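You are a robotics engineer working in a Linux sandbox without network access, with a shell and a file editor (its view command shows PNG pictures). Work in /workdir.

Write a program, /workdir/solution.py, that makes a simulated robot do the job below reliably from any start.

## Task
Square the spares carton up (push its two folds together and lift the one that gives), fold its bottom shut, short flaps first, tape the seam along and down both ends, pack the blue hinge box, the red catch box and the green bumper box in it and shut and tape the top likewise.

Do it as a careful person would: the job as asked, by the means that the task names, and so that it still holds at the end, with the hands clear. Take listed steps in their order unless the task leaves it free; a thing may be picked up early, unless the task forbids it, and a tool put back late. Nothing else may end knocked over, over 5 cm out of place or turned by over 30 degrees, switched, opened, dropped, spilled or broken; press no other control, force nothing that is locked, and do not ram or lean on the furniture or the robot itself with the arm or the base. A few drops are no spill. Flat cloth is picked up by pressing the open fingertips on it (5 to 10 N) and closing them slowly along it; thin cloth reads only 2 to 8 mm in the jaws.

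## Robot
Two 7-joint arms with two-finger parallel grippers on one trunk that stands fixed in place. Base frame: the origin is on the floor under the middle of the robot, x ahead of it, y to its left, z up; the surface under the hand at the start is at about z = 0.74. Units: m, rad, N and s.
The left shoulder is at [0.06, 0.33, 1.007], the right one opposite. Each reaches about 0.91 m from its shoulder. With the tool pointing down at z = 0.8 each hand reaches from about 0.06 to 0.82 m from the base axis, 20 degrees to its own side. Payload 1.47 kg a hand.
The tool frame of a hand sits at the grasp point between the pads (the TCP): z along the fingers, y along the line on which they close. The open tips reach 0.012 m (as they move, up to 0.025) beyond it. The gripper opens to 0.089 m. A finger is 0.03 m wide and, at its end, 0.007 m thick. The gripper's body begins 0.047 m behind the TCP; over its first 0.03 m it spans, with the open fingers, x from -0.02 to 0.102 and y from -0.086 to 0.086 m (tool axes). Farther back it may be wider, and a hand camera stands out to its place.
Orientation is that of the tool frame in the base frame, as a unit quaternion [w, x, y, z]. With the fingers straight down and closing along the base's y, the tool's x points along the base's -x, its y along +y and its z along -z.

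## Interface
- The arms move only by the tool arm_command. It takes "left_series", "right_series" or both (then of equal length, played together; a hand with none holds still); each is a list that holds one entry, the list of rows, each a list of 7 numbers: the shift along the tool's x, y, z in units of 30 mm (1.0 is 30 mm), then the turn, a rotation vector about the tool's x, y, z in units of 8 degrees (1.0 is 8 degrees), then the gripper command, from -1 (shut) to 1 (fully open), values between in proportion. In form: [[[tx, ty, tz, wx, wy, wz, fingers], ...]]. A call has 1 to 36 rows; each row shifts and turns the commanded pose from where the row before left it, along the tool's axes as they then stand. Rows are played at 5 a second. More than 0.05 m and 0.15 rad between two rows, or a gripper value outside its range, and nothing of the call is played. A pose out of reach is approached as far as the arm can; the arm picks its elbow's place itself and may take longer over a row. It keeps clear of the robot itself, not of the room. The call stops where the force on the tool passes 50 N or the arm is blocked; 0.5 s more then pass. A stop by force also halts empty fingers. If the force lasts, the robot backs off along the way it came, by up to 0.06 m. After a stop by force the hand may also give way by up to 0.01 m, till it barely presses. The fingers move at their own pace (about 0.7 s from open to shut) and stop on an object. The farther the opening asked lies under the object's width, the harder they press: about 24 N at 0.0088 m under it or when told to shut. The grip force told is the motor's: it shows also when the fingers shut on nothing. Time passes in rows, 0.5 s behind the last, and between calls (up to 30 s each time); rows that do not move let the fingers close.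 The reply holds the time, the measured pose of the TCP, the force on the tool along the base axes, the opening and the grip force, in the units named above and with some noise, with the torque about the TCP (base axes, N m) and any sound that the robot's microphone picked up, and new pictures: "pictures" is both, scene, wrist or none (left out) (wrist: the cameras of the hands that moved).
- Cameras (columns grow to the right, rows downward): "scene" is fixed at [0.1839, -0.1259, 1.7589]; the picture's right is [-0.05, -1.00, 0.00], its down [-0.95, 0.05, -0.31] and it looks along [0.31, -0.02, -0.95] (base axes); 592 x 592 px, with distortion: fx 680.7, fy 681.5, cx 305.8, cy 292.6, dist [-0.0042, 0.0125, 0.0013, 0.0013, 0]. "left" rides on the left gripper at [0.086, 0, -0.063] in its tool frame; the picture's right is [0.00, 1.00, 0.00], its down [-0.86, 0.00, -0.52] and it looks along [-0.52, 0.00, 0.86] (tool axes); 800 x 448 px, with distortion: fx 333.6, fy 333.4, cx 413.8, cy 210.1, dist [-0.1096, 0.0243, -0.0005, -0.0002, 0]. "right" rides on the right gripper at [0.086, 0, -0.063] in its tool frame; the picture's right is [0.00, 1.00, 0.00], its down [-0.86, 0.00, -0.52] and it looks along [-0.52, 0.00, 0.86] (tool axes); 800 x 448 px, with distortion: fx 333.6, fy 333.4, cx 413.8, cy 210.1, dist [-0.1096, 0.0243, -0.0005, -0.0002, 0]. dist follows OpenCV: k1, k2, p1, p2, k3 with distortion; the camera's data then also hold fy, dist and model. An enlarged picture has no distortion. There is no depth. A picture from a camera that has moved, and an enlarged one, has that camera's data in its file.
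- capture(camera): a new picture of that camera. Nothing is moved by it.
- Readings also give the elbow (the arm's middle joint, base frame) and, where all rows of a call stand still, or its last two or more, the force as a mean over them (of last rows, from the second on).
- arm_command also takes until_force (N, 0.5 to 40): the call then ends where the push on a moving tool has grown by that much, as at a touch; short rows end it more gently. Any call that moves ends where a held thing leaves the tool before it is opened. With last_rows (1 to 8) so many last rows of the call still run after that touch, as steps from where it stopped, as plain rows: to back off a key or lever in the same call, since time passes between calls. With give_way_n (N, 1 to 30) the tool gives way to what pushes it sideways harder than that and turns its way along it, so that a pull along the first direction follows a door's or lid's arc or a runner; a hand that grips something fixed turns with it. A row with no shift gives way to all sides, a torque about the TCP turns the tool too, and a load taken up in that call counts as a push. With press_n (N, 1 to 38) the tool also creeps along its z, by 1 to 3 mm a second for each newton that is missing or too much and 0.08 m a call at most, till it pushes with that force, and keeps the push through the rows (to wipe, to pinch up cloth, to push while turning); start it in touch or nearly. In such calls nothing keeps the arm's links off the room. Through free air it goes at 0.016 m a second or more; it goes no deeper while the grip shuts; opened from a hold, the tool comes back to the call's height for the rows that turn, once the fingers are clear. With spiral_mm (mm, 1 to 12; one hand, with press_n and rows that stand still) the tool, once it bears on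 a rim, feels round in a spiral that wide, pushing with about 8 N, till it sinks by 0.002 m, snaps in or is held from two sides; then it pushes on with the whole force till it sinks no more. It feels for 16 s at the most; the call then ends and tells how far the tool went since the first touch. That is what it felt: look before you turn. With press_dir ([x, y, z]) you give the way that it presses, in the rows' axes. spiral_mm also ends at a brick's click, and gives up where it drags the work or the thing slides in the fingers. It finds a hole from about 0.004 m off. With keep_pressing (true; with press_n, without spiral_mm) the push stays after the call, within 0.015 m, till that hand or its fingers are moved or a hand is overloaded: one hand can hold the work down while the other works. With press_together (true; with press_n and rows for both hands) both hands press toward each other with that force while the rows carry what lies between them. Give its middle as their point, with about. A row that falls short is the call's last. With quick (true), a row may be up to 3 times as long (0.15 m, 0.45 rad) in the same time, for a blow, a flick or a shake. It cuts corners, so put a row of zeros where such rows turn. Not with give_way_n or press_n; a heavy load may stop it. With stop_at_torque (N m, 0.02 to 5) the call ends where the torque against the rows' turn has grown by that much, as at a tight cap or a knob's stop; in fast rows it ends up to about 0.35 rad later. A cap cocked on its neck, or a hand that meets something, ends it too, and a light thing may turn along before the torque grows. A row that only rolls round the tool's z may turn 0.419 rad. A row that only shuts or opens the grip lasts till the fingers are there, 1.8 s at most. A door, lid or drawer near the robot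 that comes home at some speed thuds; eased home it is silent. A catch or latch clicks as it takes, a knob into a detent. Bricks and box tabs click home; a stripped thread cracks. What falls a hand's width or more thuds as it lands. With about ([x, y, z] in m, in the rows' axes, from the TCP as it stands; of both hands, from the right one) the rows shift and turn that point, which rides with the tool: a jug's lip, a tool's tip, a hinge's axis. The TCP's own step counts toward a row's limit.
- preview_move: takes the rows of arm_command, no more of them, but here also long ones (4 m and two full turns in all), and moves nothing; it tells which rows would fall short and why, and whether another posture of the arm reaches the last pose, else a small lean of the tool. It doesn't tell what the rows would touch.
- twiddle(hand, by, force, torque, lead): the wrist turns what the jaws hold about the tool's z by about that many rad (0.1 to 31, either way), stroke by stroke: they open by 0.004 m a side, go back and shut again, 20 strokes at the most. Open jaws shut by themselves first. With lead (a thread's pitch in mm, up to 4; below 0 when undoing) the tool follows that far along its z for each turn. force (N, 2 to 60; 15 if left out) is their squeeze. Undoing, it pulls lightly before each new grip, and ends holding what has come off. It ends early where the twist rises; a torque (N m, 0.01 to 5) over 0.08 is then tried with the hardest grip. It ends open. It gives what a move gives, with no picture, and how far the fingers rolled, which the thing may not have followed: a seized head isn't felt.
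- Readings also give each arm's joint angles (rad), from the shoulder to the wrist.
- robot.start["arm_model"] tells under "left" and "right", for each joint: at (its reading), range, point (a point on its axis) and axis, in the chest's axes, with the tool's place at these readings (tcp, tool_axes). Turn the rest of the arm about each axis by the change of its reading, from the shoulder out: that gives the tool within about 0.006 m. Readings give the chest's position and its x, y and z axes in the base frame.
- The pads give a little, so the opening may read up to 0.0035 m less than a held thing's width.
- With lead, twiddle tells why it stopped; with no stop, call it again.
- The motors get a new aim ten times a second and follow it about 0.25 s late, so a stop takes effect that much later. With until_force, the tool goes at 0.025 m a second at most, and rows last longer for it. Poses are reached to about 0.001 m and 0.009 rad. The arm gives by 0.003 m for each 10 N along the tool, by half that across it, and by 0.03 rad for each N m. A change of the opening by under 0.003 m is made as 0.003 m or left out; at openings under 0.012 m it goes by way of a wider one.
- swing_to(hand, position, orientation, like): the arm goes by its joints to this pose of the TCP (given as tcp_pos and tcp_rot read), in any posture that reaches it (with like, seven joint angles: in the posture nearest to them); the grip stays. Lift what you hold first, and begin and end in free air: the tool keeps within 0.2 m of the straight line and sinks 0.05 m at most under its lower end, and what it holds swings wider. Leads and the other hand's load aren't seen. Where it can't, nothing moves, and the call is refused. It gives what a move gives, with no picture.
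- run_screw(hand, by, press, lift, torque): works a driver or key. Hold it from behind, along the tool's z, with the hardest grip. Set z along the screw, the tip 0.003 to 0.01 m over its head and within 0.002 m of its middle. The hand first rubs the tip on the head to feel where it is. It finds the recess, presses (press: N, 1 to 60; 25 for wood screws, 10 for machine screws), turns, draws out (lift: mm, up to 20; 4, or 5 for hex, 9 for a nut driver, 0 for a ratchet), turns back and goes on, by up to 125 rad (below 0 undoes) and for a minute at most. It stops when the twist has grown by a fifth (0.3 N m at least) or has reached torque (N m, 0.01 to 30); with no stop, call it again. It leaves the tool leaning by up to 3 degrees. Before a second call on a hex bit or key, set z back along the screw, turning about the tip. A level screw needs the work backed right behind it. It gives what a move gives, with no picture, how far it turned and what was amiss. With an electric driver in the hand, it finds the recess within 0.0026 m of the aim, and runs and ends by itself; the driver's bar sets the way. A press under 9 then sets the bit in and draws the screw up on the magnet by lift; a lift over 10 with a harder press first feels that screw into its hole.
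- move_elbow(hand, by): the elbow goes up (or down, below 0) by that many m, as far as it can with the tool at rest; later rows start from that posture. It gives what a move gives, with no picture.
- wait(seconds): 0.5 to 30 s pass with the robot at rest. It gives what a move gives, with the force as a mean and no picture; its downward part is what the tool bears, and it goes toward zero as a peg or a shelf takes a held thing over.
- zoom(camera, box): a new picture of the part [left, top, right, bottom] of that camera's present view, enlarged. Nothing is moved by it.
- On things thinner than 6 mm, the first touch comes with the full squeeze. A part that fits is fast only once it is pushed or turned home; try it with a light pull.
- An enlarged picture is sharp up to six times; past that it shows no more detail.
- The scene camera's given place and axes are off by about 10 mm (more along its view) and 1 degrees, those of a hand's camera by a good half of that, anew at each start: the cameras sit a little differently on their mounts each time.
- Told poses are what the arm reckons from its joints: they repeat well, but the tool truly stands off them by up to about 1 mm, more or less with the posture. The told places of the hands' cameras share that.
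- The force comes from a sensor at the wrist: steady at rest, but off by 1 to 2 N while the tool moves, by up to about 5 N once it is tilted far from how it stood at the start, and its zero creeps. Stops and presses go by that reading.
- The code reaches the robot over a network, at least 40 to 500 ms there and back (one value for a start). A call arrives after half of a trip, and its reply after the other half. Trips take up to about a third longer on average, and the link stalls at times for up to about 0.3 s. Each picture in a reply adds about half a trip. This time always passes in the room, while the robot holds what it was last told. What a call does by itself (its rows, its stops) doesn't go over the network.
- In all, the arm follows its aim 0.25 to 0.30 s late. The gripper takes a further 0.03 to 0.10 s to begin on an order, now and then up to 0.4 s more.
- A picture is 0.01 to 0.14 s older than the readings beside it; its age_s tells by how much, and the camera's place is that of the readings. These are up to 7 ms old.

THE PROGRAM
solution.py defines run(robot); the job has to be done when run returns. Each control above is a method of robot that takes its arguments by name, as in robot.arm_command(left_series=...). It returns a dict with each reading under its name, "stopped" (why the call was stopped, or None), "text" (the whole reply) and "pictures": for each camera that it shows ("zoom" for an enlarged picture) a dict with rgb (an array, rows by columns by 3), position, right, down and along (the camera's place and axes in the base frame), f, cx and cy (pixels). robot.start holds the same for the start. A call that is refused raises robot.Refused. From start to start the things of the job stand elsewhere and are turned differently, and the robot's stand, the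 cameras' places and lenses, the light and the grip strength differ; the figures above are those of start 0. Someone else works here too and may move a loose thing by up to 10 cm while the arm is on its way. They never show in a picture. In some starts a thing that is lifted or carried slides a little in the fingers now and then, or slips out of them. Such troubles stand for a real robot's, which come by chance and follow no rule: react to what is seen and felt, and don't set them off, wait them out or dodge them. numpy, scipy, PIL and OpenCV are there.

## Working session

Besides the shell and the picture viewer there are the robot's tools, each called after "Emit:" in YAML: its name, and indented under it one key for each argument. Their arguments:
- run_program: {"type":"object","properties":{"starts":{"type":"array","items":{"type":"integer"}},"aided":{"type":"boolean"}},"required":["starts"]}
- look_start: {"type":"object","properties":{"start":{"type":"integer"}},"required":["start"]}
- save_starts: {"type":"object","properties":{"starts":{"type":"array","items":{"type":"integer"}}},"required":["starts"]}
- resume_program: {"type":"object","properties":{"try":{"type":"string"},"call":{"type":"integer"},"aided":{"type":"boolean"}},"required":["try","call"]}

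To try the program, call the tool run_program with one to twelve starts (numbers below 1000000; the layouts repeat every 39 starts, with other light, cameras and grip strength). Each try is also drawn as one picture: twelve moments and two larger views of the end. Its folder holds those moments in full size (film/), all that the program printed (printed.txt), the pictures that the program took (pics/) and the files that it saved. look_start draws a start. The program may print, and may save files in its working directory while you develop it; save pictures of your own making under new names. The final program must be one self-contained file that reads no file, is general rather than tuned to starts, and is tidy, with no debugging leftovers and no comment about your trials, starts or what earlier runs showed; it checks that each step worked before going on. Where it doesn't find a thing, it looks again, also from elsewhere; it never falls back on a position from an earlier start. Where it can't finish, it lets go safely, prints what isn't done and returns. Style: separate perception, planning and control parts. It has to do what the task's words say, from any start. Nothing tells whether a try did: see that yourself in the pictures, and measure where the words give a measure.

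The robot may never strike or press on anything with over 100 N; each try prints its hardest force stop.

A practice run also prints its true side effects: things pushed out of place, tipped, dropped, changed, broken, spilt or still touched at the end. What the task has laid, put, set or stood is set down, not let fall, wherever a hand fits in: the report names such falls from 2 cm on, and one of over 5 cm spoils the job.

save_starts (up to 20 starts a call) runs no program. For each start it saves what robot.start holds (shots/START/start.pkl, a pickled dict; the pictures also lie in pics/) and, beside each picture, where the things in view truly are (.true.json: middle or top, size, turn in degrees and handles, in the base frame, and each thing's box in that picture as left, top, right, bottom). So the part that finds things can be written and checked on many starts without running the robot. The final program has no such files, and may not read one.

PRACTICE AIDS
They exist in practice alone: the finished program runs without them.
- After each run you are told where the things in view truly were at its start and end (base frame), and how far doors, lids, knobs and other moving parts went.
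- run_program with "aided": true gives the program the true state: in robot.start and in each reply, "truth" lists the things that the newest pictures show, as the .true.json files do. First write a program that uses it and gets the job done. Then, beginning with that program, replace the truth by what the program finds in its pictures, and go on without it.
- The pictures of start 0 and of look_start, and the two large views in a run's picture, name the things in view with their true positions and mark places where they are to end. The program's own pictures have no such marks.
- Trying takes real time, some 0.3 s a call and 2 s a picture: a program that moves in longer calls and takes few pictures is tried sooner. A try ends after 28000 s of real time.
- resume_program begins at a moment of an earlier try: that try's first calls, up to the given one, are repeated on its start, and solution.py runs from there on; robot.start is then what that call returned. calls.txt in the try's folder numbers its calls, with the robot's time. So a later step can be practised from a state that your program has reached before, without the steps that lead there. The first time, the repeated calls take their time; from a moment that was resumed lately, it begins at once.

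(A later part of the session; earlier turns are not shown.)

```bash
cd /workdir && cat prog/p2_planning.py
```

```text
# ======================================================================================
# Planning: the arms' kinematics
# ======================================================================================

USUAL_POSTURE = np.array([0.0, 0.3, 0.0, 1.6, 0.0, 1.2, 0.0])


class ArmModel:
    """Tells which poses an arm reaches, and which way round its wrist has to turn to get there."""

    def __init__(self, start, hand):
        data = start["arm_model"][hand]
        origin, chest = np.array(start["chest position"]), np.array(start["chest axes"])
        self.zero = np.array(data["at"])
        self.low, self.high = np.array(data["range"]).T
        self.low[5] = -0.35  # the arm does not follow a line on which its wrist would flip over
        self.points = origin + np.array(data["point"]) @ chest
        self.axes = np.array([unit(axis) for axis in data["axis"]]) @ chest
        x, _, z = np.array(data["tool_axes"]) @ chest
        self.tool = Pose(origin + np.array(data["tcp"]) @ chest, frame(z, x))
        self.shoulder = self.points[0]

    def chain(self, joints):
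        """The tool's pose, and a point on each joint's axis and that axis."""
        turn, shift = np.eye(3), np.zeros(3)
        points, axes = np.empty((7, 3)), np.empty((7, 3))
        for i, angle in enumerate(joints - self.zero):
            points[i], axes[i] = turn @ self.points[i] + shift, turn @ self.axes[i]
            step = rotation(axes[i] * angle)
            turn, shift = step @ turn, step @ (shift - points[i]) + points[i]
        return Pose(turn @ self.tool.p + shift, turn @ self.tool.R), points, axes

    def solve(self, goal, joints, rounds=50):
        """The joint angles for `goal` that are found from `joints`, elbow high, and the error that is left."""
        for i in range(rounds):
            tool, points, axes = self.chain(joints)
            error = np.r_[goal.p - tool.p, 0.3 * rotation_vector(goal.R @ tool.R.T)]
            jacobian = np.vstack([np.cross(axes, tool.p - points).T, 0.3 * axes.T])
            inverse = jacobian.T @ np.linalg.inv(jacobian @ jacobian.T + 1e-4 * np.eye(6))
            step = inverse @ error * min(1.0, 0.1 / (norm(error) + 1e-9))
            if i < 0.7 * rounds:
                wish = np.maximum(0, self.low + 0.4 - joints) - np.maximum(0, joints - self.high + 0.4)
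                wish[:3] += 0.5 * np.cross(axes[:3], points[3] - points[:3])[:, 2]
                step += wish - inverse @ jacobian @ wish
            joints = np.clip(joints + step * min(1.0, 0.4 / (abs(step).max() + 1e-9)), self.low, self.high)
        return joints, norm(error)

    def posture(self, goal, near=USUAL_POSTURE):
        """The best joint angles for `goal` near the given ones, and the error that is left."""
        def cost(solution):
            joints, error = solution
            leeway = min(0.3, (joints - self.low).min(), (self.high - joints).min())
            return 1000 * error + abs(joints - near) @ [1, 1, 1, 1, 0.7, 0.5, 0.2] - 5 * leeway
        return min((self.solve(goal, np.r_[near[:4], np.clip(near[4] + roll, -3, 3), near[5], twist])
                    for roll in (0, 1.5, -1.5) for twist in (-2, 0, 2)), key=cost)

    def reaches(self, goal, leeway=0.025):
        """Whether `goal` is in reach, with some length of arm and some turn of the joints to spare."""
        joints, error = self.posture(goal.moved(unit(goal.p - self.shoulder) * leeway))
        return error < 1e-3 and min((joints - self.low).min(), (self.high - joints).min()) > 0.15

    def reaches_easily(self, goal):
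        """Whether it reaches `goal` with its wrist well bent, where a short move needs no wide turn of a joint."""
        joints, _ = self.posture(goal)
        return joints[5] > 0.3 and abs(joints[4]) < 2.0 and self.reaches(goal)

    def follows(self, path):
        """Whether the arm gets down to the first pose, and from each to the next, without a change of posture."""
        joints, _ = self.posture(path[0])
        for pose in [path[0].moved(Z * HOVER)] + path:
            joints, error = self.solve(pose, joints)
            if error > 1e-3 or min((joints - self.low).min(), (self.high - joints).min()) < 0.15:
                return False
        return True

    def within_reach(self, goal):
        """`goal`, drawn in toward the shoulder if the arm is too short for it."""
        inward = unit((self.shoulder - goal.p) * [1, 1, 0])
        while norm(goal.backed(0.2).p - self.shoulder) > 0.62 and not self.reaches(goal, 0.01):
            goal = goal.moved(inward * 0.03)
        return goal

    def transit(self, start, goal, joints, goal_joints):
        """Rows along the straight line to `goal`, turned as the joints would turn the tool; or None."""
        count, shift = 2, goal.p - start.p
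        while count < 100:
            rows = [Pose(start.p + shift * s, self.chain(joints + (goal_joints - joints) * s)[0].R, goal.gap)
                    for s in np.arange(1, count) / count] + [goal]
            turns = [norm(rotation_vector(a.R.T @ b.R)) for a, b in zip([start] + rows, rows)]
            if norm(shift) / count < 0.045 and max(turns) < 0.14:
                return rows
            count += 1 + count // 6
        return None


def is_contorted(joints, planned):
    """Whether the wrist has gone round the other way than planned, or the shoulder has wound itself up."""
    return abs(joints[4] - planned[4]) > 2.5 or abs(joints[0] - joints[2]) > 2.6


# ======================================================================================
# Planning: where the work is done, and where to look from
# ======================================================================================

# The carton's places: at each of them both arms reach all that they have to do there.
FOR_SQUARING = Carton(LYING, np.array([0.525, -0.03]), rad(-109), FLAT_CORNER)
FOR_TURNING = Carton(LYING, np.array([0.50, -0.06]), rad(-102))
FOR_TAPING = Carton(BOTTOM_UP, np.array([0.44, -0.18]), rad(-127))
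HOVER = 0.10  # the height above a grasp from which the hand takes a last look
LOOK_BEARING = {"left": rad(75), "right": rad(-60)}
ASIDE = {"left": Pose(np.array([0.34, 0.47, 1.12]), leaning(-X, 0.0), OPEN),
         "right": Pose(np.array([0.40, -0.42, 1.06]), leaning(-X, 0.0), OPEN)}


def look_pose(target, bearing, out, up):
    """The pose whose camera, `out` from the target toward `bearing` and `up` above it, looks at it."""
    axes = leaning(-level(bearing), math.atan2(out, up) - CAMERA_PITCH)
    return Pose(target + level(bearing) * out + Z * up - axes @ CAMERA_PLACE, axes, OPEN)


def looks_at(target, turn=0.0, out=0.27, up=0.33):
    """Poses for both hands to look at something from either side; `turn` brings them round toward the robot."""
    target = np.clip(target, [0.38, -0.25, TABLE], [0.58, 0.1, 1.0])
    return {hand: look_pose(target, LOOK_BEARING[hand] - SIDE[hand] * turn, out, up) for hand in HANDS}


def overviews(ahead):
    """Poses from which the two cameras see the table from above, `ahead` of the robot."""
    return {hand: look_pose(on_table([ahead, y]), 0.0, 0.0, 0.48) for hand, y in (("left", 0.18), ("right", -0.33))}


# ======================================================================================
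# Planning: the carton
# ======================================================================================

SQUEEZE_GAP, CLAMP_GAP, STRADDLE_GAP = 0.05, 0.06, 0.065
CLAMP_SLOPE = rad(35)


def next_slide(carton):
    """The flat carton after one more slide toward the place for squaring; a wide turn takes two."""
    turn = wrap(FOR_SQUARING.heading - carton.heading)
    heading = carton.heading + (turn if abs(turn) < rad(60) else turn / 2)
    return replace(FOR_SQUARING, xy=(FOR_SQUARING.middle - level(heading) * WIDTH / 2)[:2], heading=heading)


def drag_path(carton, goal, hand, model):
    """A hand's waypoints for sliding the carton to `goal`, pressed flat under the shut fingertips of both."""
    carton = replace(carton, corner=FLAT_CORNER)
    turn = wrap(goal.heading - carton.heading)
    skew = -pi / 2 - turn / 2 - carton.heading  # keeps the hands side by side all the way
    spread = 1 / max(abs(cos(skew)) / 0.14, abs(sin(skew)) / 0.10)
    stages = [(carton.middle, carton.heading)]
    stages += [(goal.middle, carton.heading + turn * s) for s in np.linspace(0, 1, 2 + int(abs(turn) / rad(10)))]
    spots = [middle + level(heading + skew) * SIDE[hand] * spread + Z * 0.012 for middle, heading in stages]
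    ahead, camera = level(SIDE[hand] * rad(25)), level(-SIDE[hand] * rad(20))
    paths = [[fingertips_at(spot, leaning(ahead, lean, camera), SHUT) for spot in spots]
             for lean in np.radians([22, 8, 35, -6, -20, 48])]
    return next(filter(model.follows, paths), paths[0])


def at_fold(carton, hand, lean, distance=0.0):
    """The hand behind its fold of the lying carton, the heels of its fingertips on the table.

    The lean sets how high the leading edges of the fingertips are.
    """
    inward = -SIDE[hand] * carton.along
    fold = on_table(carton.xy) - inward * (LENGTH / 2 + (WIDTH if hand == "right" else 0.0))
    edge = fold - inward * distance + Z * 2 * FINGER_HALF_WIDTH * sin(lean)
    return fingertips_at(edge, leaning(inward, lean), SQUEEZE_GAP, x=-FINGER_HALF_WIDTH)


def lifted_fold(carton, corner):
    """Where the fold that gives is when the carton has opened to the angle `corner`."""
    return on_table(carton.xy, CARD) + carton.along * (LENGTH / 2 + WIDTH * cos(corner)) + Z * WIDTH * sin(corner)


def lift_path(carton, touching, squeeze, corners):
    """Each hand's waypoints, from the poses where they touch the folds; `squeeze` eases as the carton opens."""
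    paths = {hand: [] for hand in HANDS}
    for corner in corners:
        share = np.interp(corner, np.radians([4, 7, 10, 15, 25, 40]), [1.0, 0.9, 0.73, 0.45, 0.23, 0.08])
        below_fold = np.interp(corner, np.radians([25, 50]), [0.0, 0.004])
        rise = lifted_fold(carton, corner) - lifted_fold(carton, FLAT_CORNER) - Z * below_fold
        paths["left"].append(touching["left"].moved(carton.along * squeeze * share))
        paths["right"].append(touching["right"].moved(rise - carton.along * squeeze * share))
    return paths


def backstop(carton, corner):
    """The left hand at the foot of its end wall, leaning back so that the wall can come over."""
    lean, lift = rad(44), 0.002
    height = 2 * FINGER_HALF_WIDTH * sin(lean) + lift - CARD
    inward = min(0.019, (height * cos(corner) - CARD) / sin(corner))
    return at_fold(carton, "left", lean, -inward).moved(Z * lift)


def straddle(carton, corner, pressing):
    """The right hand astride the lifted fold: one finger behind the end wall, the other over the upper wall."""
    lean = rad(25)
    axes = leaning(-carton.along, lean, carton.across)
    depth = STRADDLE_GAP * sin(lean) + pressing
    tip = (lifted_fold(carton, corner) + (carton.along + Z) * CARD
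           - Z * depth - carton.along * depth * min(math.tan(lean), 1 / math.tan(corner)))
    return fingertips_at(tip, axes, STRADDLE_GAP, y=math.copysign(STRADDLE_GAP / 2, axes[:, 1] @ carton.along))


def on_folds(carton, corner):
    """Both hands as they push the lying carton over; as it gets stiffer, the right one keeps it from rearing up."""
    pressing = np.interp(corner, np.radians([35, 65]), [-0.005, 0.003])
    return {"left": backstop(carton, corner), "right": straddle(carton, corner, pressing)}


def clamp(middle, heading, roll, spread=0.0):
    """Both hands with their fingertips on the end walls, or `spread` away; they turn the carton by `roll`."""
    up = Z * cos(roll) + level(heading + pi / 2) * sin(roll)
    poses = {}
    for hand in HANDS:
        outward = SIDE[hand] * level(heading)
        axes = frame(-outward * cos(CLAMP_SLOPE) - up * sin(CLAMP_SLOPE), -up)
        poses[hand] = fingertips_at(middle + outward * (LENGTH / 2 + CARD + spread), axes, CLAMP_GAP,
                                    x=-FINGER_HALF_WIDTH)
    return poses


def next_carry(carton, stance):
    """The carton after one more carry on its way to stand for taping, and the angles between which the hands roll."""
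    same, swapped = carton.flaps, np.roll(carton.flaps, 4)
    if carton.stance == stance:
        return replace(FOR_TAPING, stance=stance, flaps=same), np.radians([15, 15])
    if carton.stance == BOTTOM_UP:
        return replace(FOR_TURNING, flaps=swapped), np.radians([20, -70])
    if stance == BOTTOM_UP:
        return replace(FOR_TAPING, flaps=swapped), np.radians([-68, 22])
    return replace(FOR_TURNING, stance=UPRIGHT, flaps=same), np.radians([45, -45])


def carry_path(carton, goal, rolls, spread):
    """Each hand's waypoints for taking the clamped carton to just above `goal`, rolling from one angle to the other."""
    turn = wrap(goal.heading - carton.heading)
    height = 0.16 if rolls[0] != rolls[1] else carton.middle[2] - TABLE + 0.015
    stages = [clamp(on_table(carton.xy + (goal.xy - carton.xy) * s, height), carton.heading + turn * s,
                    rolls[0] + (rolls[1] - rolls[0]) * s, spread) for s in np.linspace(0, 1, 13)]
    return together(stages + [clamp(goal.middle + Z * 0.008, goal.heading, rolls[1], spread)])


def on_flap(wall, angle, radius, axes, side=1):
    """Shut fingertips on the outer (1) or inner (-1) side of a wall's upper flap, `radius` from the crease."""
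    flap = flap_of(wall, angle)
    _, face, way = flap.axes.T
    clear = CARD / 2 + FINGER_HALF_WIDTH * abs(face @ axes[:, 0]) + FINGER_THICKNESS * abs(face @ axes[:, 1])
    return fingertips_at(flap.middle + way * (radius - FLAP / 2) + face * side * clear, axes, SHUT)


def on_short_flaps(carton, angle):
    walls = {hand: carton.walls()[i] for hand, i in SHORT_FLAPS.items()}
    return {hand: on_flap(wall, angle, 0.052, leaning(-wall.axes[:, 1], rad(20))) for hand, wall in walls.items()}


def on_long_flaps(carton, angle, radius=0.05):
    walls = {hand: carton.walls()[i] for hand, i in LONG_FLAPS.items()}
    return {hand: on_flap(wall, angle, radius, leaning(-wall.axes[:, 1], rad(40), -carton.along))
            for hand, wall in walls.items()}


def inside_long_flaps(carton, angle):
    walls = {hand: carton.walls()[i] for hand, i in LONG_FLAPS.items()}
    return {hand: on_flap(wall, angle, 0.056, leaning(-wall.axes[:, 1], rad(22), -carton.along), side=-1)
            for hand, wall in walls.items()}


def sweep(poses_at, start, end):
    """Each hand's path through the poses that belong to the angles from `start` to `end`."""
    return together([poses_at(angle) for angle in np.linspace(start, end, 2 + int(abs(end - start) / rad(8)))])


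def together(stages):
    """Each hand's path through a list of poses for both."""
    return {hand: [stage[hand] for stage in stages] for hand in stages[0]}


def shifted(poses, shift):
    return {hand: pose.moved(shift) for hand, pose in poses.items()}


def parted(poses, carton, distance):
    """The poses with each hand that much farther out toward its end of the carton."""
    return {hand: pose.moved(SIDE[hand] * carton.along * distance) for hand, pose in poses.items()}


# ======================================================================================
# Planning: the tape gun
# ======================================================================================

# The hand in the gun's axes. It leans so that the handle rests against its body and the gun cannot droop.
GUN_HOLD = Pose(GUN_GRIP, leaning(X, rad(47), X))
GUN_GAP = 0.05


def above_gun(gun):
    return gun.place.then(GUN_HOLD).moved(Z * 0.12).backed(0.03).opened(OPEN)


def gun_overview(gun):
    """The hand on the gun's side, and a pose from which its camera sees the whole gun."""
    target = on_table(np.clip(gun.xy, [0.42, -0.55], [0.9, 0.3]))
    return "left" if target[1] > -0.05 else "right", look_pose(target, 0.0, min(0.0, 0.7 - target[0]), 0.36)


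def taping_pose(carton, hold, along, up, tilt, across=0.0):
    """The hand's pose with the roller `along` the seam and `up` from its middle; the handle leads by `tilt`."""
    nose = -Z * cos(tilt) - carton.along * sin(tilt)
    axes = frame(carton.across, nose)
    roller = carton.top + carton.along * along + carton.across * across + Z * up
    return Pose(roller + axes @ (hold.p - GUN_ROLLER), axes @ hold.R)


def carrying_pose(carton):
    """The hand's pose with the gun hanging nose down over the table beside the carton, and higher than that."""
    return taping_pose(carton, GUN_HOLD, 0.05, 0.085, rad(32), 0.14)


# A place with room to turn a gun that has fallen, and how it lies there before it is turned over.
FOR_FLIPPING = Gun.lying(np.array([0.58, -0.48]), pi, UPSIDE_DOWN)
# The way from the left past the carton, which has room for a gun that lies along it.
LANE = np.array([(0.58, 0.12), (0.65, 0.04), (0.65, -0.42)])
BEYOND_CARTON = -0.24


def on_handle(gun, along, turn, lean):
    """The hand on the lying gun's handle; `turn` is from the nose to the way in which its tips lead."""
    ahead = level(gun.heading + turn)
    return Pose(on_table(gun.place.apply(GUN_GRIP * Y + X * along), 0.032), leaning(ahead, lean, ahead))


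def slides(gun, places, heading):
    """Ways for a hand on the handle to slide the gun through places and turn it toward `heading`."""
    turn = wrap(heading - gun.heading)
    for share, lean, way in itertools.product((1.0, 0.5, 0.25), np.radians([10, 30]), (0.0, pi)):
        stages = [gun] + [Gun.lying(xy, gun.heading, gun.stance) for xy in places]
        stages += [Gun.lying(places[-1], gun.heading + turn * share * s / 8, gun.stance) for s in range(1, 9)]
        yield [on_handle(stage, GUN_HANDLE.middle[0], way, lean) for stage in stages]


def tippings(gun):
    """Ways for a hand on the handle to roll the gun off its edge so far that it sinks flat, the right way up."""
    _, pitch, roll = GUN_RESTS[gun.stance]
    stages = [gun.place] + [Pose(on_table(gun.xy, height), rotation(Z * gun.heading) @ rotation(X * roll * share))
                            for height, share in ((0.064, 0.75), (0.056, 0.4))]
    for offset, camera in itertools.product(np.radians([0, 18, -18, 36, -36]), (X, -X)):
        lean = np.clip(pitch / 2 + offset, rad(-42), rad(42))
        hold = Pose(GUN_HANDLE.middle + gun.upper_edge * 0.014, frame(X * sin(lean) - gun.upper_edge * cos(lean), camera))
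        yield [stage.then(hold) for stage in stages]


def rescue_paths(gun, home):
    """Waypoints for a hand on the handle of the fallen gun that bring it nearer to lying at home; the best first."""
    if gun.is_at(FOR_FLIPPING, 0.03, rad(15)):  # end over end, swivelling between the pads
        yield [on_handle(gun, -0.13, pi, rad(lean)).moved(level(gun.heading) * toward_nose + Z * up)
               for toward_nose, up, lean in ((0.0, 0.0, 10), (0.02, 0.12, 10), (0.06, 0.24, 10), (0.10, 0.31, 10),
                                             (0.12, 0.32, 65), (0.14, 0.25, 60), (0.20, 0.17, 50), (0.245, 0.08, 45),
                                             (0.26, 0.003, 40))]
    if gun.stance in ON_EDGE:
        yield from tippings(gun)
    elif gun.xy[1] > BEYOND_CARTON:
        heading = math.copysign(pi / 2, gun.heading)
        yield from slides(gun, LANE[1:] if gun.is_at(Gun.lying(LANE[0], heading, gun.stance), 0.04, rad(12))
                          else LANE[:1], heading)
    elif gun.stance == RIGHT_WAY_UP:
        yield from slides(gun, [(home if abs(wrap(home.heading - gun.heading)) < rad(45) else FOR_FLIPPING).xy],
                          home.heading)
    else:
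        yield from slides(gun, [FOR_FLIPPING.xy], FOR_FLIPPING.heading)


def roll_of(gun):
    """The lying gun's roll of tape, as a box to draw along."""
    hub = gun.place.apply(GUN_CORE.middle * [1, 1, 0])
    return Box("red", hub[:2], gun.heading, (2 * TAPE_RADIUS, 2 * TAPE_RADIUS, 2 * (hub[2] - TABLE)))


# ======================================================================================
# Planning: the boxes
# ======================================================================================

PACKING_DEPTH, MOVING_DEPTH = 0.013, 0.024  # how far below a box's top the fingertips go
PACKING_LEAN = rad(9)  # keeps the camera clear of the carton's side
LEAST_MARGIN, GOOD_MARGIN = 0.055, 0.09  # from the middle of a box to the table's edge
# Where the left hand comes low over the table as it squares and turns the carton.
LEFT_HAND_ROOM = Box("card", np.array([0.555, 0.15]), 0.0, (0.185, 0.22, 0.1))
# Where the boxes go along the carton, in turn, and how far the hand rolls to keep its knuckles off the end wall.
MIDDLE_SLOT = (0.002, 0.0)
SLOTS = [(-0.060, rad(22)), (0.062, rad(-22)), MIDDLE_SLOT]


@dataclass(frozen=True)
class Grasp:
    """A way to take a box. `turn` is that of the hand's camera from the box's length, `room` that beside each pad."""
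    hand: str
    turn: float
    lean: float
    depth: float
    roll: float = 0.0
    room: float = 0.008

    def width(self, box):
        return box.size[1 if abs(sin(self.turn)) < 0.5 else 0]

    def pose(self, box):
        ahead = level(box.heading + self.turn)
        height = max(box.size[2] - self.depth, 0.006 + FINGER_HALF_WIDTH * sin(self.lean))
        tips = on_table(box.xy, height) + ahead * 0.012 * sin(self.lean)
        pose = fingertips_at(tips, rotation(ahead * self.roll) @ leaning(ahead, self.lean, ahead), self.width(box))
        return pose.opened(min(self.width(box) + 2 * self.room, OPEN))


def distance_to_box(point, box):
    offset = abs(rotation(Z * box.heading)[:2, :2].T @ (point[:2] - box.xy))
    return norm(np.maximum(offset - np.array(box.size[:2]) / 2, 0))


def body_of(carton):
    """The standing carton without its flaps, as a box to keep the hands away from."""
    return Box("card", carton.xy, carton.heading, (LENGTH + 2 * CARD, WIDTH + 2 * CARD, carton.top[2] - TABLE))


def room_taken(carton):
    """The upright carton with its long flaps splayed, as a box to keep the hands away from."""
    return Box("card", carton.xy, carton.heading, (LENGTH + 0.02, WIDTH + 1.8 * FLAP, LONG_WALL + FLAP))


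def is_inside(box, carton):
    floor = Box("card", carton.xy, carton.heading, (LENGTH, WIDTH, CARD))
    return carton.stance == UPRIGHT and distance_to_box(box.xy, floor) == 0


def hand_clearance(pose, obstacles):
    """How near the hand's body comes to the obstacles on its way down to `pose`."""
    return min((distance_to_box(point, obstacle) for point in pose.apply(HAND_OUTLINE) for obstacle in obstacles
                if point[2] < TABLE + obstacle.size[2] + 0.015), default=1.0)


def grasp_clearance(grasp, box, obstacles):
    """How near the open fingers and the hand's body come to the obstacles."""
    pose = grasp.pose(box)
    ahead = level(box.heading + grasp.turn)
    corners = [on_table(box.xy) + pose.R[:, 1] * side * (pose.gap / 2 + 0.02) + ahead * x
               for side in (-1, 1) for x in (FINGER_HALF_WIDTH, 0.0, -FINGER_HALF_WIDTH - 0.03 * sin(grasp.lean))]
    return min([hand_clearance(pose, obstacles)]
               + [distance_to_box(corner, obstacle) for corner in corners for obstacle in obstacles])


def choose_grasp(box, obstacles, models, hands, turns, leans, depth):
    """The most upright grasp that is in reach and has room, or None. A box that stands on end has none."""
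    def awkwardness(grasp):
        outward = unit(on_table(box.xy) - on_table(models[grasp.hand].shoulder))
        return grasp.lean + 0.1 * hands.index(grasp.hand) - 0.1 * level(box.heading + grasp.turn) @ outward
    grasps = [Grasp(*way, depth) for way in itertools.product(hands, turns, leans) if box.size[2] < box.size[0]]
    for grasp in sorted(grasps, key=awkwardness):
        if grasp.width(box) < OPEN - 0.01 and grasp_clearance(grasp, box, obstacles) > 0.003 and all(
                models[grasp.hand].reaches(grasp.pose(box).moved(Z * up)) for up in (0.0, HOVER)):
            return grasp
    return None


def packing_grasp(box, obstacles, models):
    return choose_grasp(box, obstacles, models, ("left",), (0.0, pi), [PACKING_LEAN], PACKING_DEPTH)


def moving_grasp(box, obstacles, models):
    turns, leans = np.radians([0, 180, 90, -90]), np.radians([10, 25, 40, 52])
    return choose_grasp(box, obstacles, models, HANDS, turns, leans, MOVING_DEPTH)


def distance_between(a, b):
    return min(distance_to_box(corner, q) for p, q in ((a, b), (b, a)) for corner in p.blocks()[0].corners())


def in_the_way(box, carton, spare=0.0):
    """Whether the box lies where the carton is still to be slid, squared or turned, or the left hand works at it."""
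    goal = FOR_SQUARING
    start = replace(carton, corner=FLAT_CORNER).middle if carton.stance == LYING else goal.middle
    outlines = [Box("card", (start + (goal.middle - start) * s)[:2], carton.heading, FLAT_SIZE)
                for s in np.linspace(0.2, 1, 9)]
    room = min(distance_to_box(goal.middle, box) - 0.218, distance_between(box, LEFT_HAND_ROOM) - 0.001,
               *(distance_between(box, outline) - 0.02 for outline in outlines))
    return carton.stance != UPRIGHT and room < spare


def hems_in(other, box, grasp):
    """Whether `other` is in the way of this grasp of the box."""
    return grasp is not None and grasp_clearance(grasp, box, [other]) < 0.004


def parking_places(box, grasp, obstacles, edges):
    """The box at each free place beside the work; first those that are near, and far from the edges and each other."""
    def cost(xy):
        crowding = sum(max(0.0, 0.115 - norm(xy - other.xy)) for other in obstacles)
        return norm(xy - box.xy) - 2 * xy[1] + 8 * (max(0.0, GOOD_MARGIN - edges.margin(xy)) + crowding)
    spots = [xy for xy in grid((0.32, 0.74), (0.11, 0.32), 0.015) if edges.margin(xy) > LEAST_MARGIN]
    places = (replace(box, xy=xy, heading=ahead - grasp.turn)
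              for xy in sorted(spots, key=cost) for ahead in np.radians([10, 55, 100]))
    return (place for place in places if grasp_clearance(grasp, place, obstacles) > 0.01 and all(
        min(distance_between(place, other), distance_to_box(place.xy, other)) > 0.02 for other in obstacles))


def pull_path(box, goal, obstacles, edges, models):
    """A hand, where its shut fingertips press on the box and where they draw it to; they lean as little as they can."""
    def toward(xy):
        return unit(on_table(xy) - on_table(box.xy))
    away = [-toward(obstacle.xy) for obstacle in obstacles]
    shifts = [shift for most in (0.15, 0.07)
              for shift in [toward(goal) * min(most, norm(goal - box.xy))] + [way * most for way in away]
              if edges.margin(box.xy + shift[:2]) > min(LEAST_MARGIN, edges.margin(box.xy))]
    hands = sorted(HANDS, key=lambda hand: norm(models[hand].shoulder[:2] - box.xy))
    for shift, hand in itertools.product(shifts, hands):
        for back, lean in itertools.product([toward(models[hand].shoulder)] + away, range(10, 61, 10)):
            start = fingertips_at(on_table(box.xy, box.size[2]) - back * 0.004, leaning(-back, rad(lean), -back), SHUT,
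                                  x=-FINGER_HALF_WIDTH)
            path = [start.moved(shift * share) for share in np.linspace(0, 1, 4)]
            if (all(hand_clearance(pose, obstacles) > 0.003 for pose in path)
                    and models[hand].reaches(path[0]) and models[hand].reaches(path[-1])):
                return hand, path[0], path[-1]
    raise Failure(f"something {box.colour} lies out of reach")


def packing_path(carton, grasp, box, slot):
    """The hand's poses above the carton, and when the box that it holds meets the carton's floor."""
    along, roll = slot
    placed = replace(box, xy=carton.xy + carton.along[:2] * along, heading=carton.heading + pi / 2 - grasp.turn)
    pose = grasp.pose(placed).moved(Z * 2 * CARD)
    edge = on_table(placed.xy, 2 * CARD) + carton.along * math.copysign(box.size[1] / 2, roll)
    turn = rotation(carton.across * roll)
    pose = Pose(edge + turn @ (pose.p - edge), turn @ pose.R)
    return pose.moved(Z * 0.19 + carton.along * 0.03 * np.sign(roll)), pose


def spreading_pose(carton):
    """Shut fingertips between the two boxes at the carton's ends."""
    tips = on_table(carton.xy, 0.021) + carton.along * MIDDLE_SLOT[0]
    return fingertips_at(tips, leaning(carton.across, PACKING_LEAN, carton.across), SHUT)


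def above_opening(carton):
    """The pose from which the left camera sees the carton's floor."""
    return spreading_pose(carton).moved(Z * 0.18).opened(OPEN)


def unpacking_grasp(carton, box):
    """A shallow, narrow grasp of a box that has fallen into the carton, with which the hand fits in; or None."""
    along = (box.xy - carton.xy) @ carton.along[:2]
    roll = np.interp(along, [-0.066, -0.015, 0.015, 0.066], np.radians([25, 0, 0, -25]))
    grasps = [Grasp("left", turn, PACKING_LEAN, 0.004 + 0.03 * abs(roll), roll, 0.004 + 0.012 * abs(roll))
              for turn in np.radians([0, 180, 90, -90]) if level(box.heading + turn) @ carton.across > cos(rad(40))]
    return next((grasp for grasp in grasps if grasp.width(box) < OPEN - 0.01
                 and abs(along) + grasp.width(box) / 2 + FINGER_THICKNESS + 0.004 < LENGTH / 2), None)
```

```bash
cd /workdir && cat tools/evg.py tools/gv.py exp/edge.py; cat tools/gl.sh
```

```text
# find_gun on all saved views of fallen guns
exec(open('/workdir/tools/V.py').read())
S=pickle.load(open('/workdir/out/fallen.pkl','rb'))
for k in S:
    if sys.argv[1:] and not re.search(sys.argv[1],k[0]): continue
    out={}
    for f in S[k]:
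        for v in load(f)[0]:
            t=[t for t in v.raw.get('truth') or [] if 'gun' in t['name']]
            if t and v.hand=='right' and tuple(t[0]['centre'])==k[1]: out[tuple(np.round(v.tool.p,2))]=v
    o=[]
    for v in list(out.values())[:4]:
        g,s=find_gun([v]); t=true_gun([v])
        o.append('none' if not g else f"{s:.2f}/{norm(g.xy-t.xy)*1000:.0f}/{math.degrees(wrap(g.heading-t.heading)):.0f}"+(g.stance[-4:] if g.stance!=t.stance else ''))
    print(k[0],k[1][:2],t.stance,*o,flush=True)
# gv.py run n1 n2 ... : crops round the true gun in saved views
exec(open('/workdir/tools/V.py').read())
ims=[]
for n in sys.argv[2:]:
    f=sorted(glob.glob(f'/workdir/runs/{sys.argv[1]}*/looks/*_find_gun_[0-9]*'),key=lambda f:abs(int(os.path.basename(f)[:4])-int(n)))[0]
    vs,m=load(f); v=vs[-1]
    t=[t for k,t in things(vs).items() if 'gun' in k]; print(n,t and {k:t[0][k] for k in('centre','yaw','tilt','handles')})
    c=np.array(t[0]['centre']); p=np.clip(v.project(c).astype(int),0,[800,448])
    im=v.raw['rgb'][...,::-1]; im=(255*(im/255.)**.7).astype('u1')
    im=cv2.copyMakeBorder(im,200,200,200,200,0)[p[1]+20:p[1]+380,p[0]+20:p[0]+380]
    ims.append(cv2.resize(im,(400,400),interpolation=cv2.INTER_CUBIC))
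sheet(ims,min(4,len(ims)),400)

def experiment(job):
    arms = job.arms
    for xy, heading, roll, pitch in CASES:
        if 'right' not in arms.loads: job.pick_gun()
        job.step_aside('left')
        R = rotation(Z * rad(heading)) @ rotation(Y * rad(pitch)) @ rotation(X * rad(roll))
        g = Pose(on_table(xy, 0.0), R); pose = g.then(GUN_HOLD); pose = pose.at_height(TABLE + .078)
        arms.move({'right': arms.aim['right'].at_height(max(.95, arms.aim['right'].p[2]))})
        arms.travel({'right': pose.moved(Z * .12)}); arms.touch({'right': pose}, force=3.0)
        arms.release('right', .045); arms.attempt({'right': [arms.aim['right'].moved(Z * .01).backed(.07), arms.aim['right'].backed(.08).moved(Z * .12)]})
        log('DROPPED gun', xy, heading, roll); snap(job, .25, on_table(xy)); log('   ', [t for t in SPY.truth if 'gun' in t['name']])
        job.persist(job.return_gun, 2)
d=$(ls -d runs/${1:-}* | tail -1); grep -E "DROPPED|RETRY|FAILED|REFUSED|^-- (lead_gun|pull|carry|fold_|return_gun|lay_tape)|>> find_(gun\[|tape)|leant|blocked|reach" $d/log.txt | sed -E 's/^(-- (lay_tape|carry|pull)).*@/\1 @/; s/ [0-9.]+s$//; s/,0.7690//' | cut -c1-130 | awk "{k=\$0; sub(/@.*/,\"\",k); if (k ~ /lead_gun_home/) next; print}" | head -${2:-70}
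```

```bash
cd /workdir && cat prog/p4_job.py | head -420
```

```text
# ======================================================================================
# The job: knowing where things are
# ======================================================================================

class Scene:
    """Looks at the things on the table, and remembers where they were seen last."""

    def __init__(self, arms):
        self.arms = arms
        self.cameras = {hand: Camera() for hand in HANDS}
        self.carton = self.gun = self.edges = None
        self.boxes = dict.fromkeys(BOX_SIZES)  # those that are not packed yet

    @property
    def safe_height(self):
        """A height at which the hands pass over the carton."""
        if not self.carton or self.carton.corner < rad(15):
            return 0.88
        return {LYING: 0.97, BOTTOM_UP: 1.05, UPRIGHT: 0.99}[self.carton.stance]

    def others(self, colour):
        return [box for box in self.boxes.values() if box.colour != colour]

    def obstacles(self, colour=None):
        """What a hand has to keep clear of: the carton once it stands, and the boxes of any other colour than this."""
        return [room_taken(self.carton)] * (self.carton.stance == UPRIGHT) + (self.others(colour) if colour else [])

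    def glance(self, *hands):
        """Pictures from where the hands are."""
        return [View(self.arms.picture(hand), self.cameras[hand], self.arms.pose(hand)) for hand in hands]

    def look(self, poses, hands=HANDS):
        self.arms.go_over({hand: poses[hand] for hand in hands}, self.safe_height)
        return self.glance(*hands)

    def search(self, name, find, views=(), hands=HANDS, least=0.42):
        """Finds a small thing in the views, or else by looking over the table from one place after another."""
        found = find(views)
        for ahead in (0.62, 0.74, 0.46):
            if found[1] < SURE:
                found = best_of([found, find(self.look(overviews(ahead), hands))])
        if found[1] < least:
            raise Failure(f"the {name} was nowhere to be seen")
        return found[0]

    def survey(self):
        """Finds the flat carton, calibrates the cameras on it, and finds the table's edges, the gun and the boxes."""
        for hand, pose in overviews(0.62).items():
            self.arms.swing(hand, pose)
        views = self.glance(*HANDS)
        for turn in np.radians([0, 15, -15]):
            middle = spot_flat_carton(views)[0].middle
            views += self.look(looks_at(middle, turn))
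            views += self.look(looks_at(middle, turn + rad(35), 0.2, 0.24))
            carton, support = find_flat_carton(views, list(self.cameras.values()))
            if support > SURE + 0.1:
                break
        else:
            raise Failure("the flat carton was nowhere to be seen")
        self.carton = carton
        views = [View(view.picture, view.camera, view.tool) for view in views]  # the fingers' places are known now
        self.edges = find_table_edges(views)
        self.gun = self.search("tape gun", find_gun, views)
        self.see_gun(*gun_overview(self.gun))  # part of it may have been outside the pictures
        self.see_boxes(views)

    def has_fallen_in(self, colour):
        return bool(self.boxes[colour]) and is_inside(self.boxes[colour], self.carton)

    def find_box(self, colour, views):
        """Passes over the gun's red parts, and over what is in the carton unless the box has fallen in."""
        circles = [(part.middle[:2], 0.05) for part in self.gun.blocks()]
        if self.carton.stance == UPRIGHT and not self.has_fallen_in(colour):
            circles.append((self.carton.xy, 0.088))
        return find_box(views, colour, circles)

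    def see_boxes(self, views):
        """Finds the boxes that are not packed, on the table or else in the carton."""
        for colour in self.boxes:
            find = partial(self.find_box, colour)
            if self.carton.stance == UPRIGHT and find(views)[1] < SURE and self.is_in_carton(colour):
                self.boxes[colour] = Box(colour, self.carton.xy, self.carton.heading + pi / 2, BOX_SIZES[colour])
            else:
                self.boxes[colour] = self.search(f"{colour} box", find, views)

    def is_in_carton(self, colour):
        views = self.look({"left": above_opening(self.carton), "right": ASIDE["right"]})
        return shows_inside(views[:1], self.carton, colour)

    def see_fallen_box(self, colour):
        """Looks into the carton with the left hand. The box may lie askew there, so that it shows only roughly."""
        box, _ = self.find_box(colour, self.glance("left"))
        if not box or not is_inside(box, self.carton):
            raise Failure(f"the {colour} box is not seen in the carton")
        self.boxes[colour] = box
        return box

    def see_box(self, colour, hand):
        """Looks at a box from where the hand is. Tells whether it lies about where it was thought to."""
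        last, views = self.boxes[colour], self.glance(hand)
        box, support = find_box_again(views[0], last)
        if support < CERTAIN:
            near = box, support
            box = self.search(f"{colour} box", lambda views: best_of([near, self.find_box(colour, views)]), views)
        self.boxes[colour] = replace(box, heading=last.heading + wrap(box.heading - last.heading, pi))
        return box.is_at(last, 0.02, rad(15))

    def see_gun(self, hand, pose):
        """Looks at the gun with the hand at `pose`. Tells whether it lies about where it was thought to."""
        last = self.gun
        self.arms.go_over({hand: pose}, self.safe_height)
        self.arms.stretch({hand: pose})
        self.gun = self.search("tape gun", find_gun, self.glance(hand), (hand,), least=0.25)
        return self.gun.is_at(last, 0.02, rad(10))

    def see_gun_hold(self, last=GUN_HOLD):
        """The right hand's pose in the axes of the gun that it holds, or None if the gun does not show."""
        hold, support = find_gun_hold(self.glance("right")[0], last)
        return hold if support > SURE else None

    def see_carton(self, *guesses, hands=HANDS, views=()):
        """Finds the carton, as it was or like one of the guesses, in the views or else from one place after another."""
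        guesses = [*guesses, self.carton]
        self.carton = guesses[0]
        found = find_carton(views, guesses) if views else (None, 0.0)
        for turn, out, up in ((0.0, 0.27, 0.33), (rad(35), 0.27, 0.36), (rad(10), 0.2, 0.42)):
            if found[1] < SURE:
                views = self.look(looks_at(self.carton.middle, turn, out, up), hands)
                found = find_carton(views, guesses)
        if found[1] < SURE:
            raise Failure("the carton could not be made out")
        self.carton = found[0]
        return views

    def see_flaps(self, angles, **options):
        """Finds the standing carton, whose upper flaps should be at these angles in degrees now."""
        return self.see_carton(replace(self.carton, flaps=np.r_[np.radians(angles), self.carton.flaps[4:]]), **options)

    def see_tape(self):
        """Tells whether the carton's upper end is shut, with tape along the seam and down both ends."""
        views = self.see_flaps([90, 90, 90, 90])
        views += self.look(looks_at(self.carton.middle, rad(55), 0.27, 0.3), ("right",))
        taped = max(find_tape(views, self.carton)) < 0.005
        if taped:  # the angles of shut flaps hardly show
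            self.carton = replace(self.carton, flaps=np.r_[np.full(4, pi / 2), self.carton.flaps[4:]])
        return taped


# ======================================================================================
# The job: its steps
# ======================================================================================

class Job:
    """The steps. Each starts from what has been seen, checks what it did, and may be run again after a failure."""

    def __init__(self, robot):
        self.arms = Arms(robot)
        self.scene = Scene(self.arms)
        self.gun_home = None
        self.free_slots = list(SLOTS)
        self.taken_from = {}  # the pose in which a hand gripped the box that it holds

    @property
    def carton(self):
        return self.scene.carton

    def steps(self):
        return [("finding the things", self.scene.survey),
                ("squaring the carton", self.square_carton),
                ("shutting and taping the bottom", partial(self.seal, BOTTOM_UP)),
                ("turning the carton over", partial(self.bring_carton, UPRIGHT)),
                ("packing the boxes", self.pack),
                ("shutting and taping the top", partial(self.seal, UPRIGHT)),
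                ("taking the hands away", partial(self.step_aside, *HANDS))]

    def persist(self, step, tries=6):
        """Runs a step; after a failure lets go, looks at everything anew and runs it again."""
        for tried in range(1, tries + 1):
            try:
                if tried > 1 and self.scene.gun:
                    self.scene.see_boxes(self.scene.see_carton() + self.scene.look(overviews(0.62)))
                return step()
            except Failure:
                self.let_go()
                if tried == tries:
                    raise

    def let_go(self):
        """Lifts the hands clear, and puts what they hold back where it came from."""
        arms = self.arms
        with suppress(Failure):
            arms.rise(HANDS, 1.0, speed=0.06)
        for hand, pose in self.taken_from.items():
            with suppress(Failure):
                if hand in arms.loads:
                    self.put_box(hand, pose)
        self.taken_from.clear()
        with suppress(Failure):
            if self.gun_home:
                self.return_gun()

    def go_over(self, goals):
        self.arms.go_over(goals, self.scene.safe_height)

    def step_aside(self, *hands):
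        away = {hand: ASIDE[hand] for hand in hands if not self.arms.aim[hand].is_near(ASIDE[hand], 0.05, 1.0)}
        if away:
            self.go_over(away)

    # ---- moving boxes

    def hover(self, hand, pose):
        if not self.arms.aim[hand].is_near(pose, 0.02, 0.2):
            self.step_aside(OTHER[hand])
            self.go_over({hand: pose.opened(OPEN)})
            self.arms.move({hand: pose.opened(OPEN)})

    def hover_at_box(self, colour, hand, pose):
        """Takes the hand to `pose` above a box. Tells whether the box still lies there."""
        self.hover(hand, pose)
        if not self.scene.see_box(colour, hand):
            return False
        self.hover(hand, pose)  # it may have had to look from elsewhere
        return True

    def pick_box(self, colour, grasp):
        """Takes the box and lifts it. Tells whether that worked."""
        arms, scene, hand = self.arms, self.scene, grasp.hand
        for least_support in (SURE, 0.0):  # if it lay right after all, the last look was dazzled
            if not self.hover_at_box(colour, hand, grasp.pose(scene.boxes[colour]).moved(Z * HOVER)):
                break
            box = scene.boxes[colour]
            pose = grasp.pose(box)
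            arms.move({hand: pose.moved(Z * (grasp.depth + 0.02))})
            if (not arms.touch({hand: [pose, pose]}, force=5.0)
                    and find_box_again(scene.glance(hand)[0], box)[1] >= least_support
                    and arms.grip(hand, grasp.width(box))):
                self.taken_from[hand] = pose
                arms.attempt({hand: arms.aim[hand].moved(Z * 0.05)}, speed=0.1)
                return hand in arms.loads
            arms.release(hand, pose.gap)
            arms.move({hand: [pose.moved(Z * 0.045), pose.moved(Z * HOVER).opened(OPEN)]})
        return False

    def put_box(self, hand, pose):
        """Sets the box that the hand holds down on the table."""
        self.go_over({hand: pose.opened(None)})
        self.arms.move({hand: pose.moved(Z * 0.045).opened(None)})
        self.arms.set_down(hand, pose, pose.gap)
        self.arms.move({hand: [pose.moved(Z * 0.045), pose.moved(Z * HOVER).opened(OPEN)]})

    def free_grasp(self, box):
        """How the box would be taken if the other boxes were not there."""
        return moving_grasp(box, self.scene.obstacles(), self.arms.models)

    def find_parking(self, box, grasp):
        """The box where the hand can put it, where it hinders nothing and from where it can be packed; or None."""
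        scene, models = self.scene, self.arms.models
        obstacles = scene.obstacles(box.colour)
        waiting = [(other, self.free_grasp(other)) for other in scene.others(box.colour)]
        for place in parking_places(box, grasp, obstacles, scene.edges):
            if (not in_the_way(place, self.carton, 0.007) and not any(hems_in(place, *entry) for entry in waiting)
                    and all(models[grasp.hand].reaches_easily(grasp.pose(place).moved(Z * up)) for up in (0.0, HOVER))
                    and packing_grasp(place, obstacles, models)):
                return place
        return None

    def park_box(self, colour, taking=None):
        """Tries to move a box to a free place beside the work. Tells whether there was a way to try."""
        box = self.scene.boxes[colour]
        if taking:
            grasp = Grasp(taking.hand, taking.turn, taking.lean, PACKING_DEPTH)
        else:
            grasp = taking = moving_grasp(box, self.scene.obstacles(colour), self.arms.models)
        place = grasp and self.find_parking(box, grasp)
        if place and self.pick_box(colour, taking):
            self.put_box(grasp.hand, grasp.pose(place))
            self.scene.boxes[colour] = place
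            self.scene.see_box(colour, grasp.hand)
        return bool(place)

    def pull_box(self, colour):
        """Draws a box that cannot be gripped where it lies along; one on end falls flat."""
        scene = self.scene
        goal = (0.52, min(0.22, scene.edges.left - 0.12))
        hand, start, end = pull_path(scene.boxes[colour], goal, scene.obstacles(), scene.edges, self.arms.models)
        expected = scene.boxes[colour].xy
        if self.hover_at_box(colour, hand, start.moved(Z * 0.06).backed(0.05)):
            self.pull(hand, *(pose.moved(np.r_[scene.boxes[colour].xy - expected, 0]) for pose in (start, end)))
            scene.see_box(colour, hand)

    def pull(self, hand, start, end):
        """Presses the shut fingertips on what is at `start` and draws it along to `end`."""
        arms = self.arms
        self.hover(hand, start.moved(Z * 0.06).backed(0.05))
        arms.move({hand: [start.moved(Z * 0.03), start.moved(Z * 0.004)]}, speed=0.06)
        arms.push({hand: [(-Z, 6.0)]}, most=0.025)
        arms.move({hand: end.moved(arms.aim[hand].p - start.p)}, speed=0.06)
        arms.move({hand: [end.moved(Z * 0.03), end.moved(Z * 0.06).backed(0.05).opened(OPEN)]})

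    def park_boxes(self, is_due):
        """Parks the boxes for which `is_due` holds, as far as there is room; one that hems them in may go first."""
        scene = self.scene
        for _ in range(10):
            due = sorted(filter(is_due, scene.boxes.values()), key=lambda box: box.xy[0])
            grasps = [self.free_grasp(box) for box in due]
            stuck = [box for box, grasp in zip(due, grasps) if not grasp]
            neighbours = [other for box, grasp in zip(due, grasps) for other in scene.others(box.colour)
                          if hems_in(other, box, grasp)]
            if stuck:
                self.pull_box(stuck[0].colour)
            elif not any(self.park_box(box.colour) for box in due + neighbours):
                return
            if self.arms.aim["right"].p[1] > 0:
                self.step_aside("right")

    def is_unhandy(self, box):
        return not packing_grasp(box, self.scene.obstacles(box.colour), self.arms.models)

    # ---- squaring

    def square_carton(self):
        for _ in range(12):
            if self.carton.corner > rad(76):
                return
            self.park_boxes(lambda box: in_the_way(box, self.carton))
            flat = self.carton.corner < rad(15)
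            if not self.carton.is_at(FOR_SQUARING, 0.025 if flat else 0.045, rad(7 if flat else 10)):
                self.slide_carton(next_slide(self.carton))
            elif flat:
                self.park_boxes(lambda box: in_the_way(box, self.carton) or self.is_unhandy(box))
                self.lift_fold()
            else:
                self.bend_past_square()
        raise Failure("the carton did not come square")

    def slide_carton(self, goal):
        arms, carton = self.arms, self.carton
        paths = {hand: drag_path(carton, goal, hand, arms.models[hand]) for hand in HANDS}
        starts = {hand: path[0] for hand, path in paths.items()}
        self.go_over(starts)
        arms.move(shifted(starts, Z * (0.04 + WIDTH * sin(carton.corner))))
        free = arms.forces()
        arms.approach(shifted(starts, Z * 0.006), force=12.0)
        arms.push({hand: [(-Z, 9.0)] for hand in HANDS}, most=0.03, free=free)
        arms.move({hand: [pose.at_height(arms.aim[hand].p[2]) for pose in path] for hand, path in paths.items()},
                  speed=0.08)
        self.scene.see_carton(replace(goal, corner=carton.corner))

    def lift_fold(self):
        """Pushes the two folds together and lifts the one that gives."""
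        arms, carton = self.arms, self.carton
        starts = {"left": at_fold(carton, "left", rad(8), 0.012), "right": at_fold(carton, "right", rad(17), 0.012)}
        self.go_over(starts)
        arms.move(shifted(starts, Z * 0.045))
        arms.approach(shifted(starts, Z * 0.003))
        free = arms.forces()
        arms.push({hand: [(-Z, 3.0)] for hand in HANDS}, most=0.015)
        resting = dict(arms.aim)
        arms.push({hand: [(-SIDE[hand] * carton.along, 32.0), (-Z, 3.0)] for hand in HANDS}, most=0.06, free=free)
        squeeze = sum((resting[hand].p - arms.aim[hand].p) @ carton.along * SIDE[hand] - 0.012 for hand in HANDS) / 2
        lift = partial(lift_path, carton, parted(arms.aim, carton, squeeze))
        arms.move(lift(squeeze, np.radians([4, 7, 10])), speed=0.012)
        arms.move(lift(squeeze, np.radians([15, 25, 40])), speed=0.03)
        if (arms.forces()["right"] - free["right"]) @ carton.along < 11.0:  # more: it rises in one piece, still flat
            arms.move(lift(squeeze, np.radians([50, 60, 68])), speed=0.04)
            arms.move(lift(0.0, np.radians([55, 40, 30])), speed=0.08)
        else:
            arms.move(lift(0.0, np.radians([25, 10, 3])), speed=0.05)
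        arms.move(parted({hand: arms.aim[hand] for hand in HANDS}, carton, 0.02))
        self.scene.see_carton(replace(carton, corner=rad(27)))

    def bend_past_square(self):
        """Pushes the lifted fold over so far that the carton is square once it has sprung back."""
        arms, carton = self.arms, self.carton
        seats = on_folds(carton, carton.corner)
        apart = parted(seats, carton, 0.022)  # the right fingertip has to pass the overhanging fold
        self.go_over(apart)
        arms.move(shifted(apart, Z * 0.05), speed=0.1)
        arms.approach(together([apart, parted(seats, carton, 0.004)]))
        arms.push({hand: [(-SIDE[hand] * carton.along, 2.3)] for hand in HANDS}, most=0.025)
        carton = replace(carton, xy=carton.xy + sum(arms.aim[hand].p - seats[hand].p for hand in HANDS)[:2] / 2)
        self.scene.carton = replace(carton, corner=rad(85))
        arms.move(sweep(partial(on_folds, carton), carton.corner + rad(5), rad(108)), speed=0.045)
        arms.move({"left": [arms.aim["left"].moved(Z * up - carton.along * out)
                            for out, up in ((0.04, 0.04), (0.11, 0.08))]})
        arms.move({"right": [straddle(carton, corner, 0.003) for corner in np.radians([116, 124, 130, 135])]},
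                  speed=0.04)
        arms.wait(3)
        arms.move({"right": [straddle(carton, corner, 0.0) for corner in np.radians([125, 115, 105, 95])]
                   + [straddle(carton, corner, -0.006).moved(carton.along * 0.005) for corner in np.radians([85, 72])]},
                  speed=0.06)
        self.scene.see_carton()

    # ---- turning

    def bring_carton(self, stance):
        """Stands the carton at the place for taping."""
        for _ in range(6):
            if self.carton.is_at(replace(FOR_TAPING, stance=stance), 0.025, rad(7)):
                return
            self.carry(*next_carry(self.carton, stance))
        raise Failure(f"the carton could not be stood {stance}")

    def carry(self, goal, rolls):
        """Clamps the carton by its ends and sets it down as `goal`, the hands rolling from one angle to the other."""
        arms, carton = self.arms, self.carton
        touching = clamp(carton.middle, carton.heading, rolls[0])
        self.go_over(parted(touching, carton, 0.06))
        arms.raise_elbows()
        arms.move(shifted(parted(touching, carton, 0.06), Z * 0.03), speed=0.1)
        arms.approach(together([parted(touching, carton, distance) for distance in (0.03, 0.004)]))
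        arms.push({hand: [(-SIDE[hand] * carton.along, 11.0)] for hand in HANDS}, most=0.025)
        spread = (arms.aim["right"].p - touching["right"].p) @ carton.along
        arms.attempt(carry_path(carton, goal, rolls, spread), speed=0.1)
        held = {hand: arms.aim[hand] for hand in HANDS}
        lowest = clamp(goal.middle - Z * 0.008, goal.heading, rolls[1], spread)["left"].p[2]
        arms.attempt(shifted(held, Z * (lowest - held["left"].p[2])), speed=0.015, hold=0, until_force=2.5)
```

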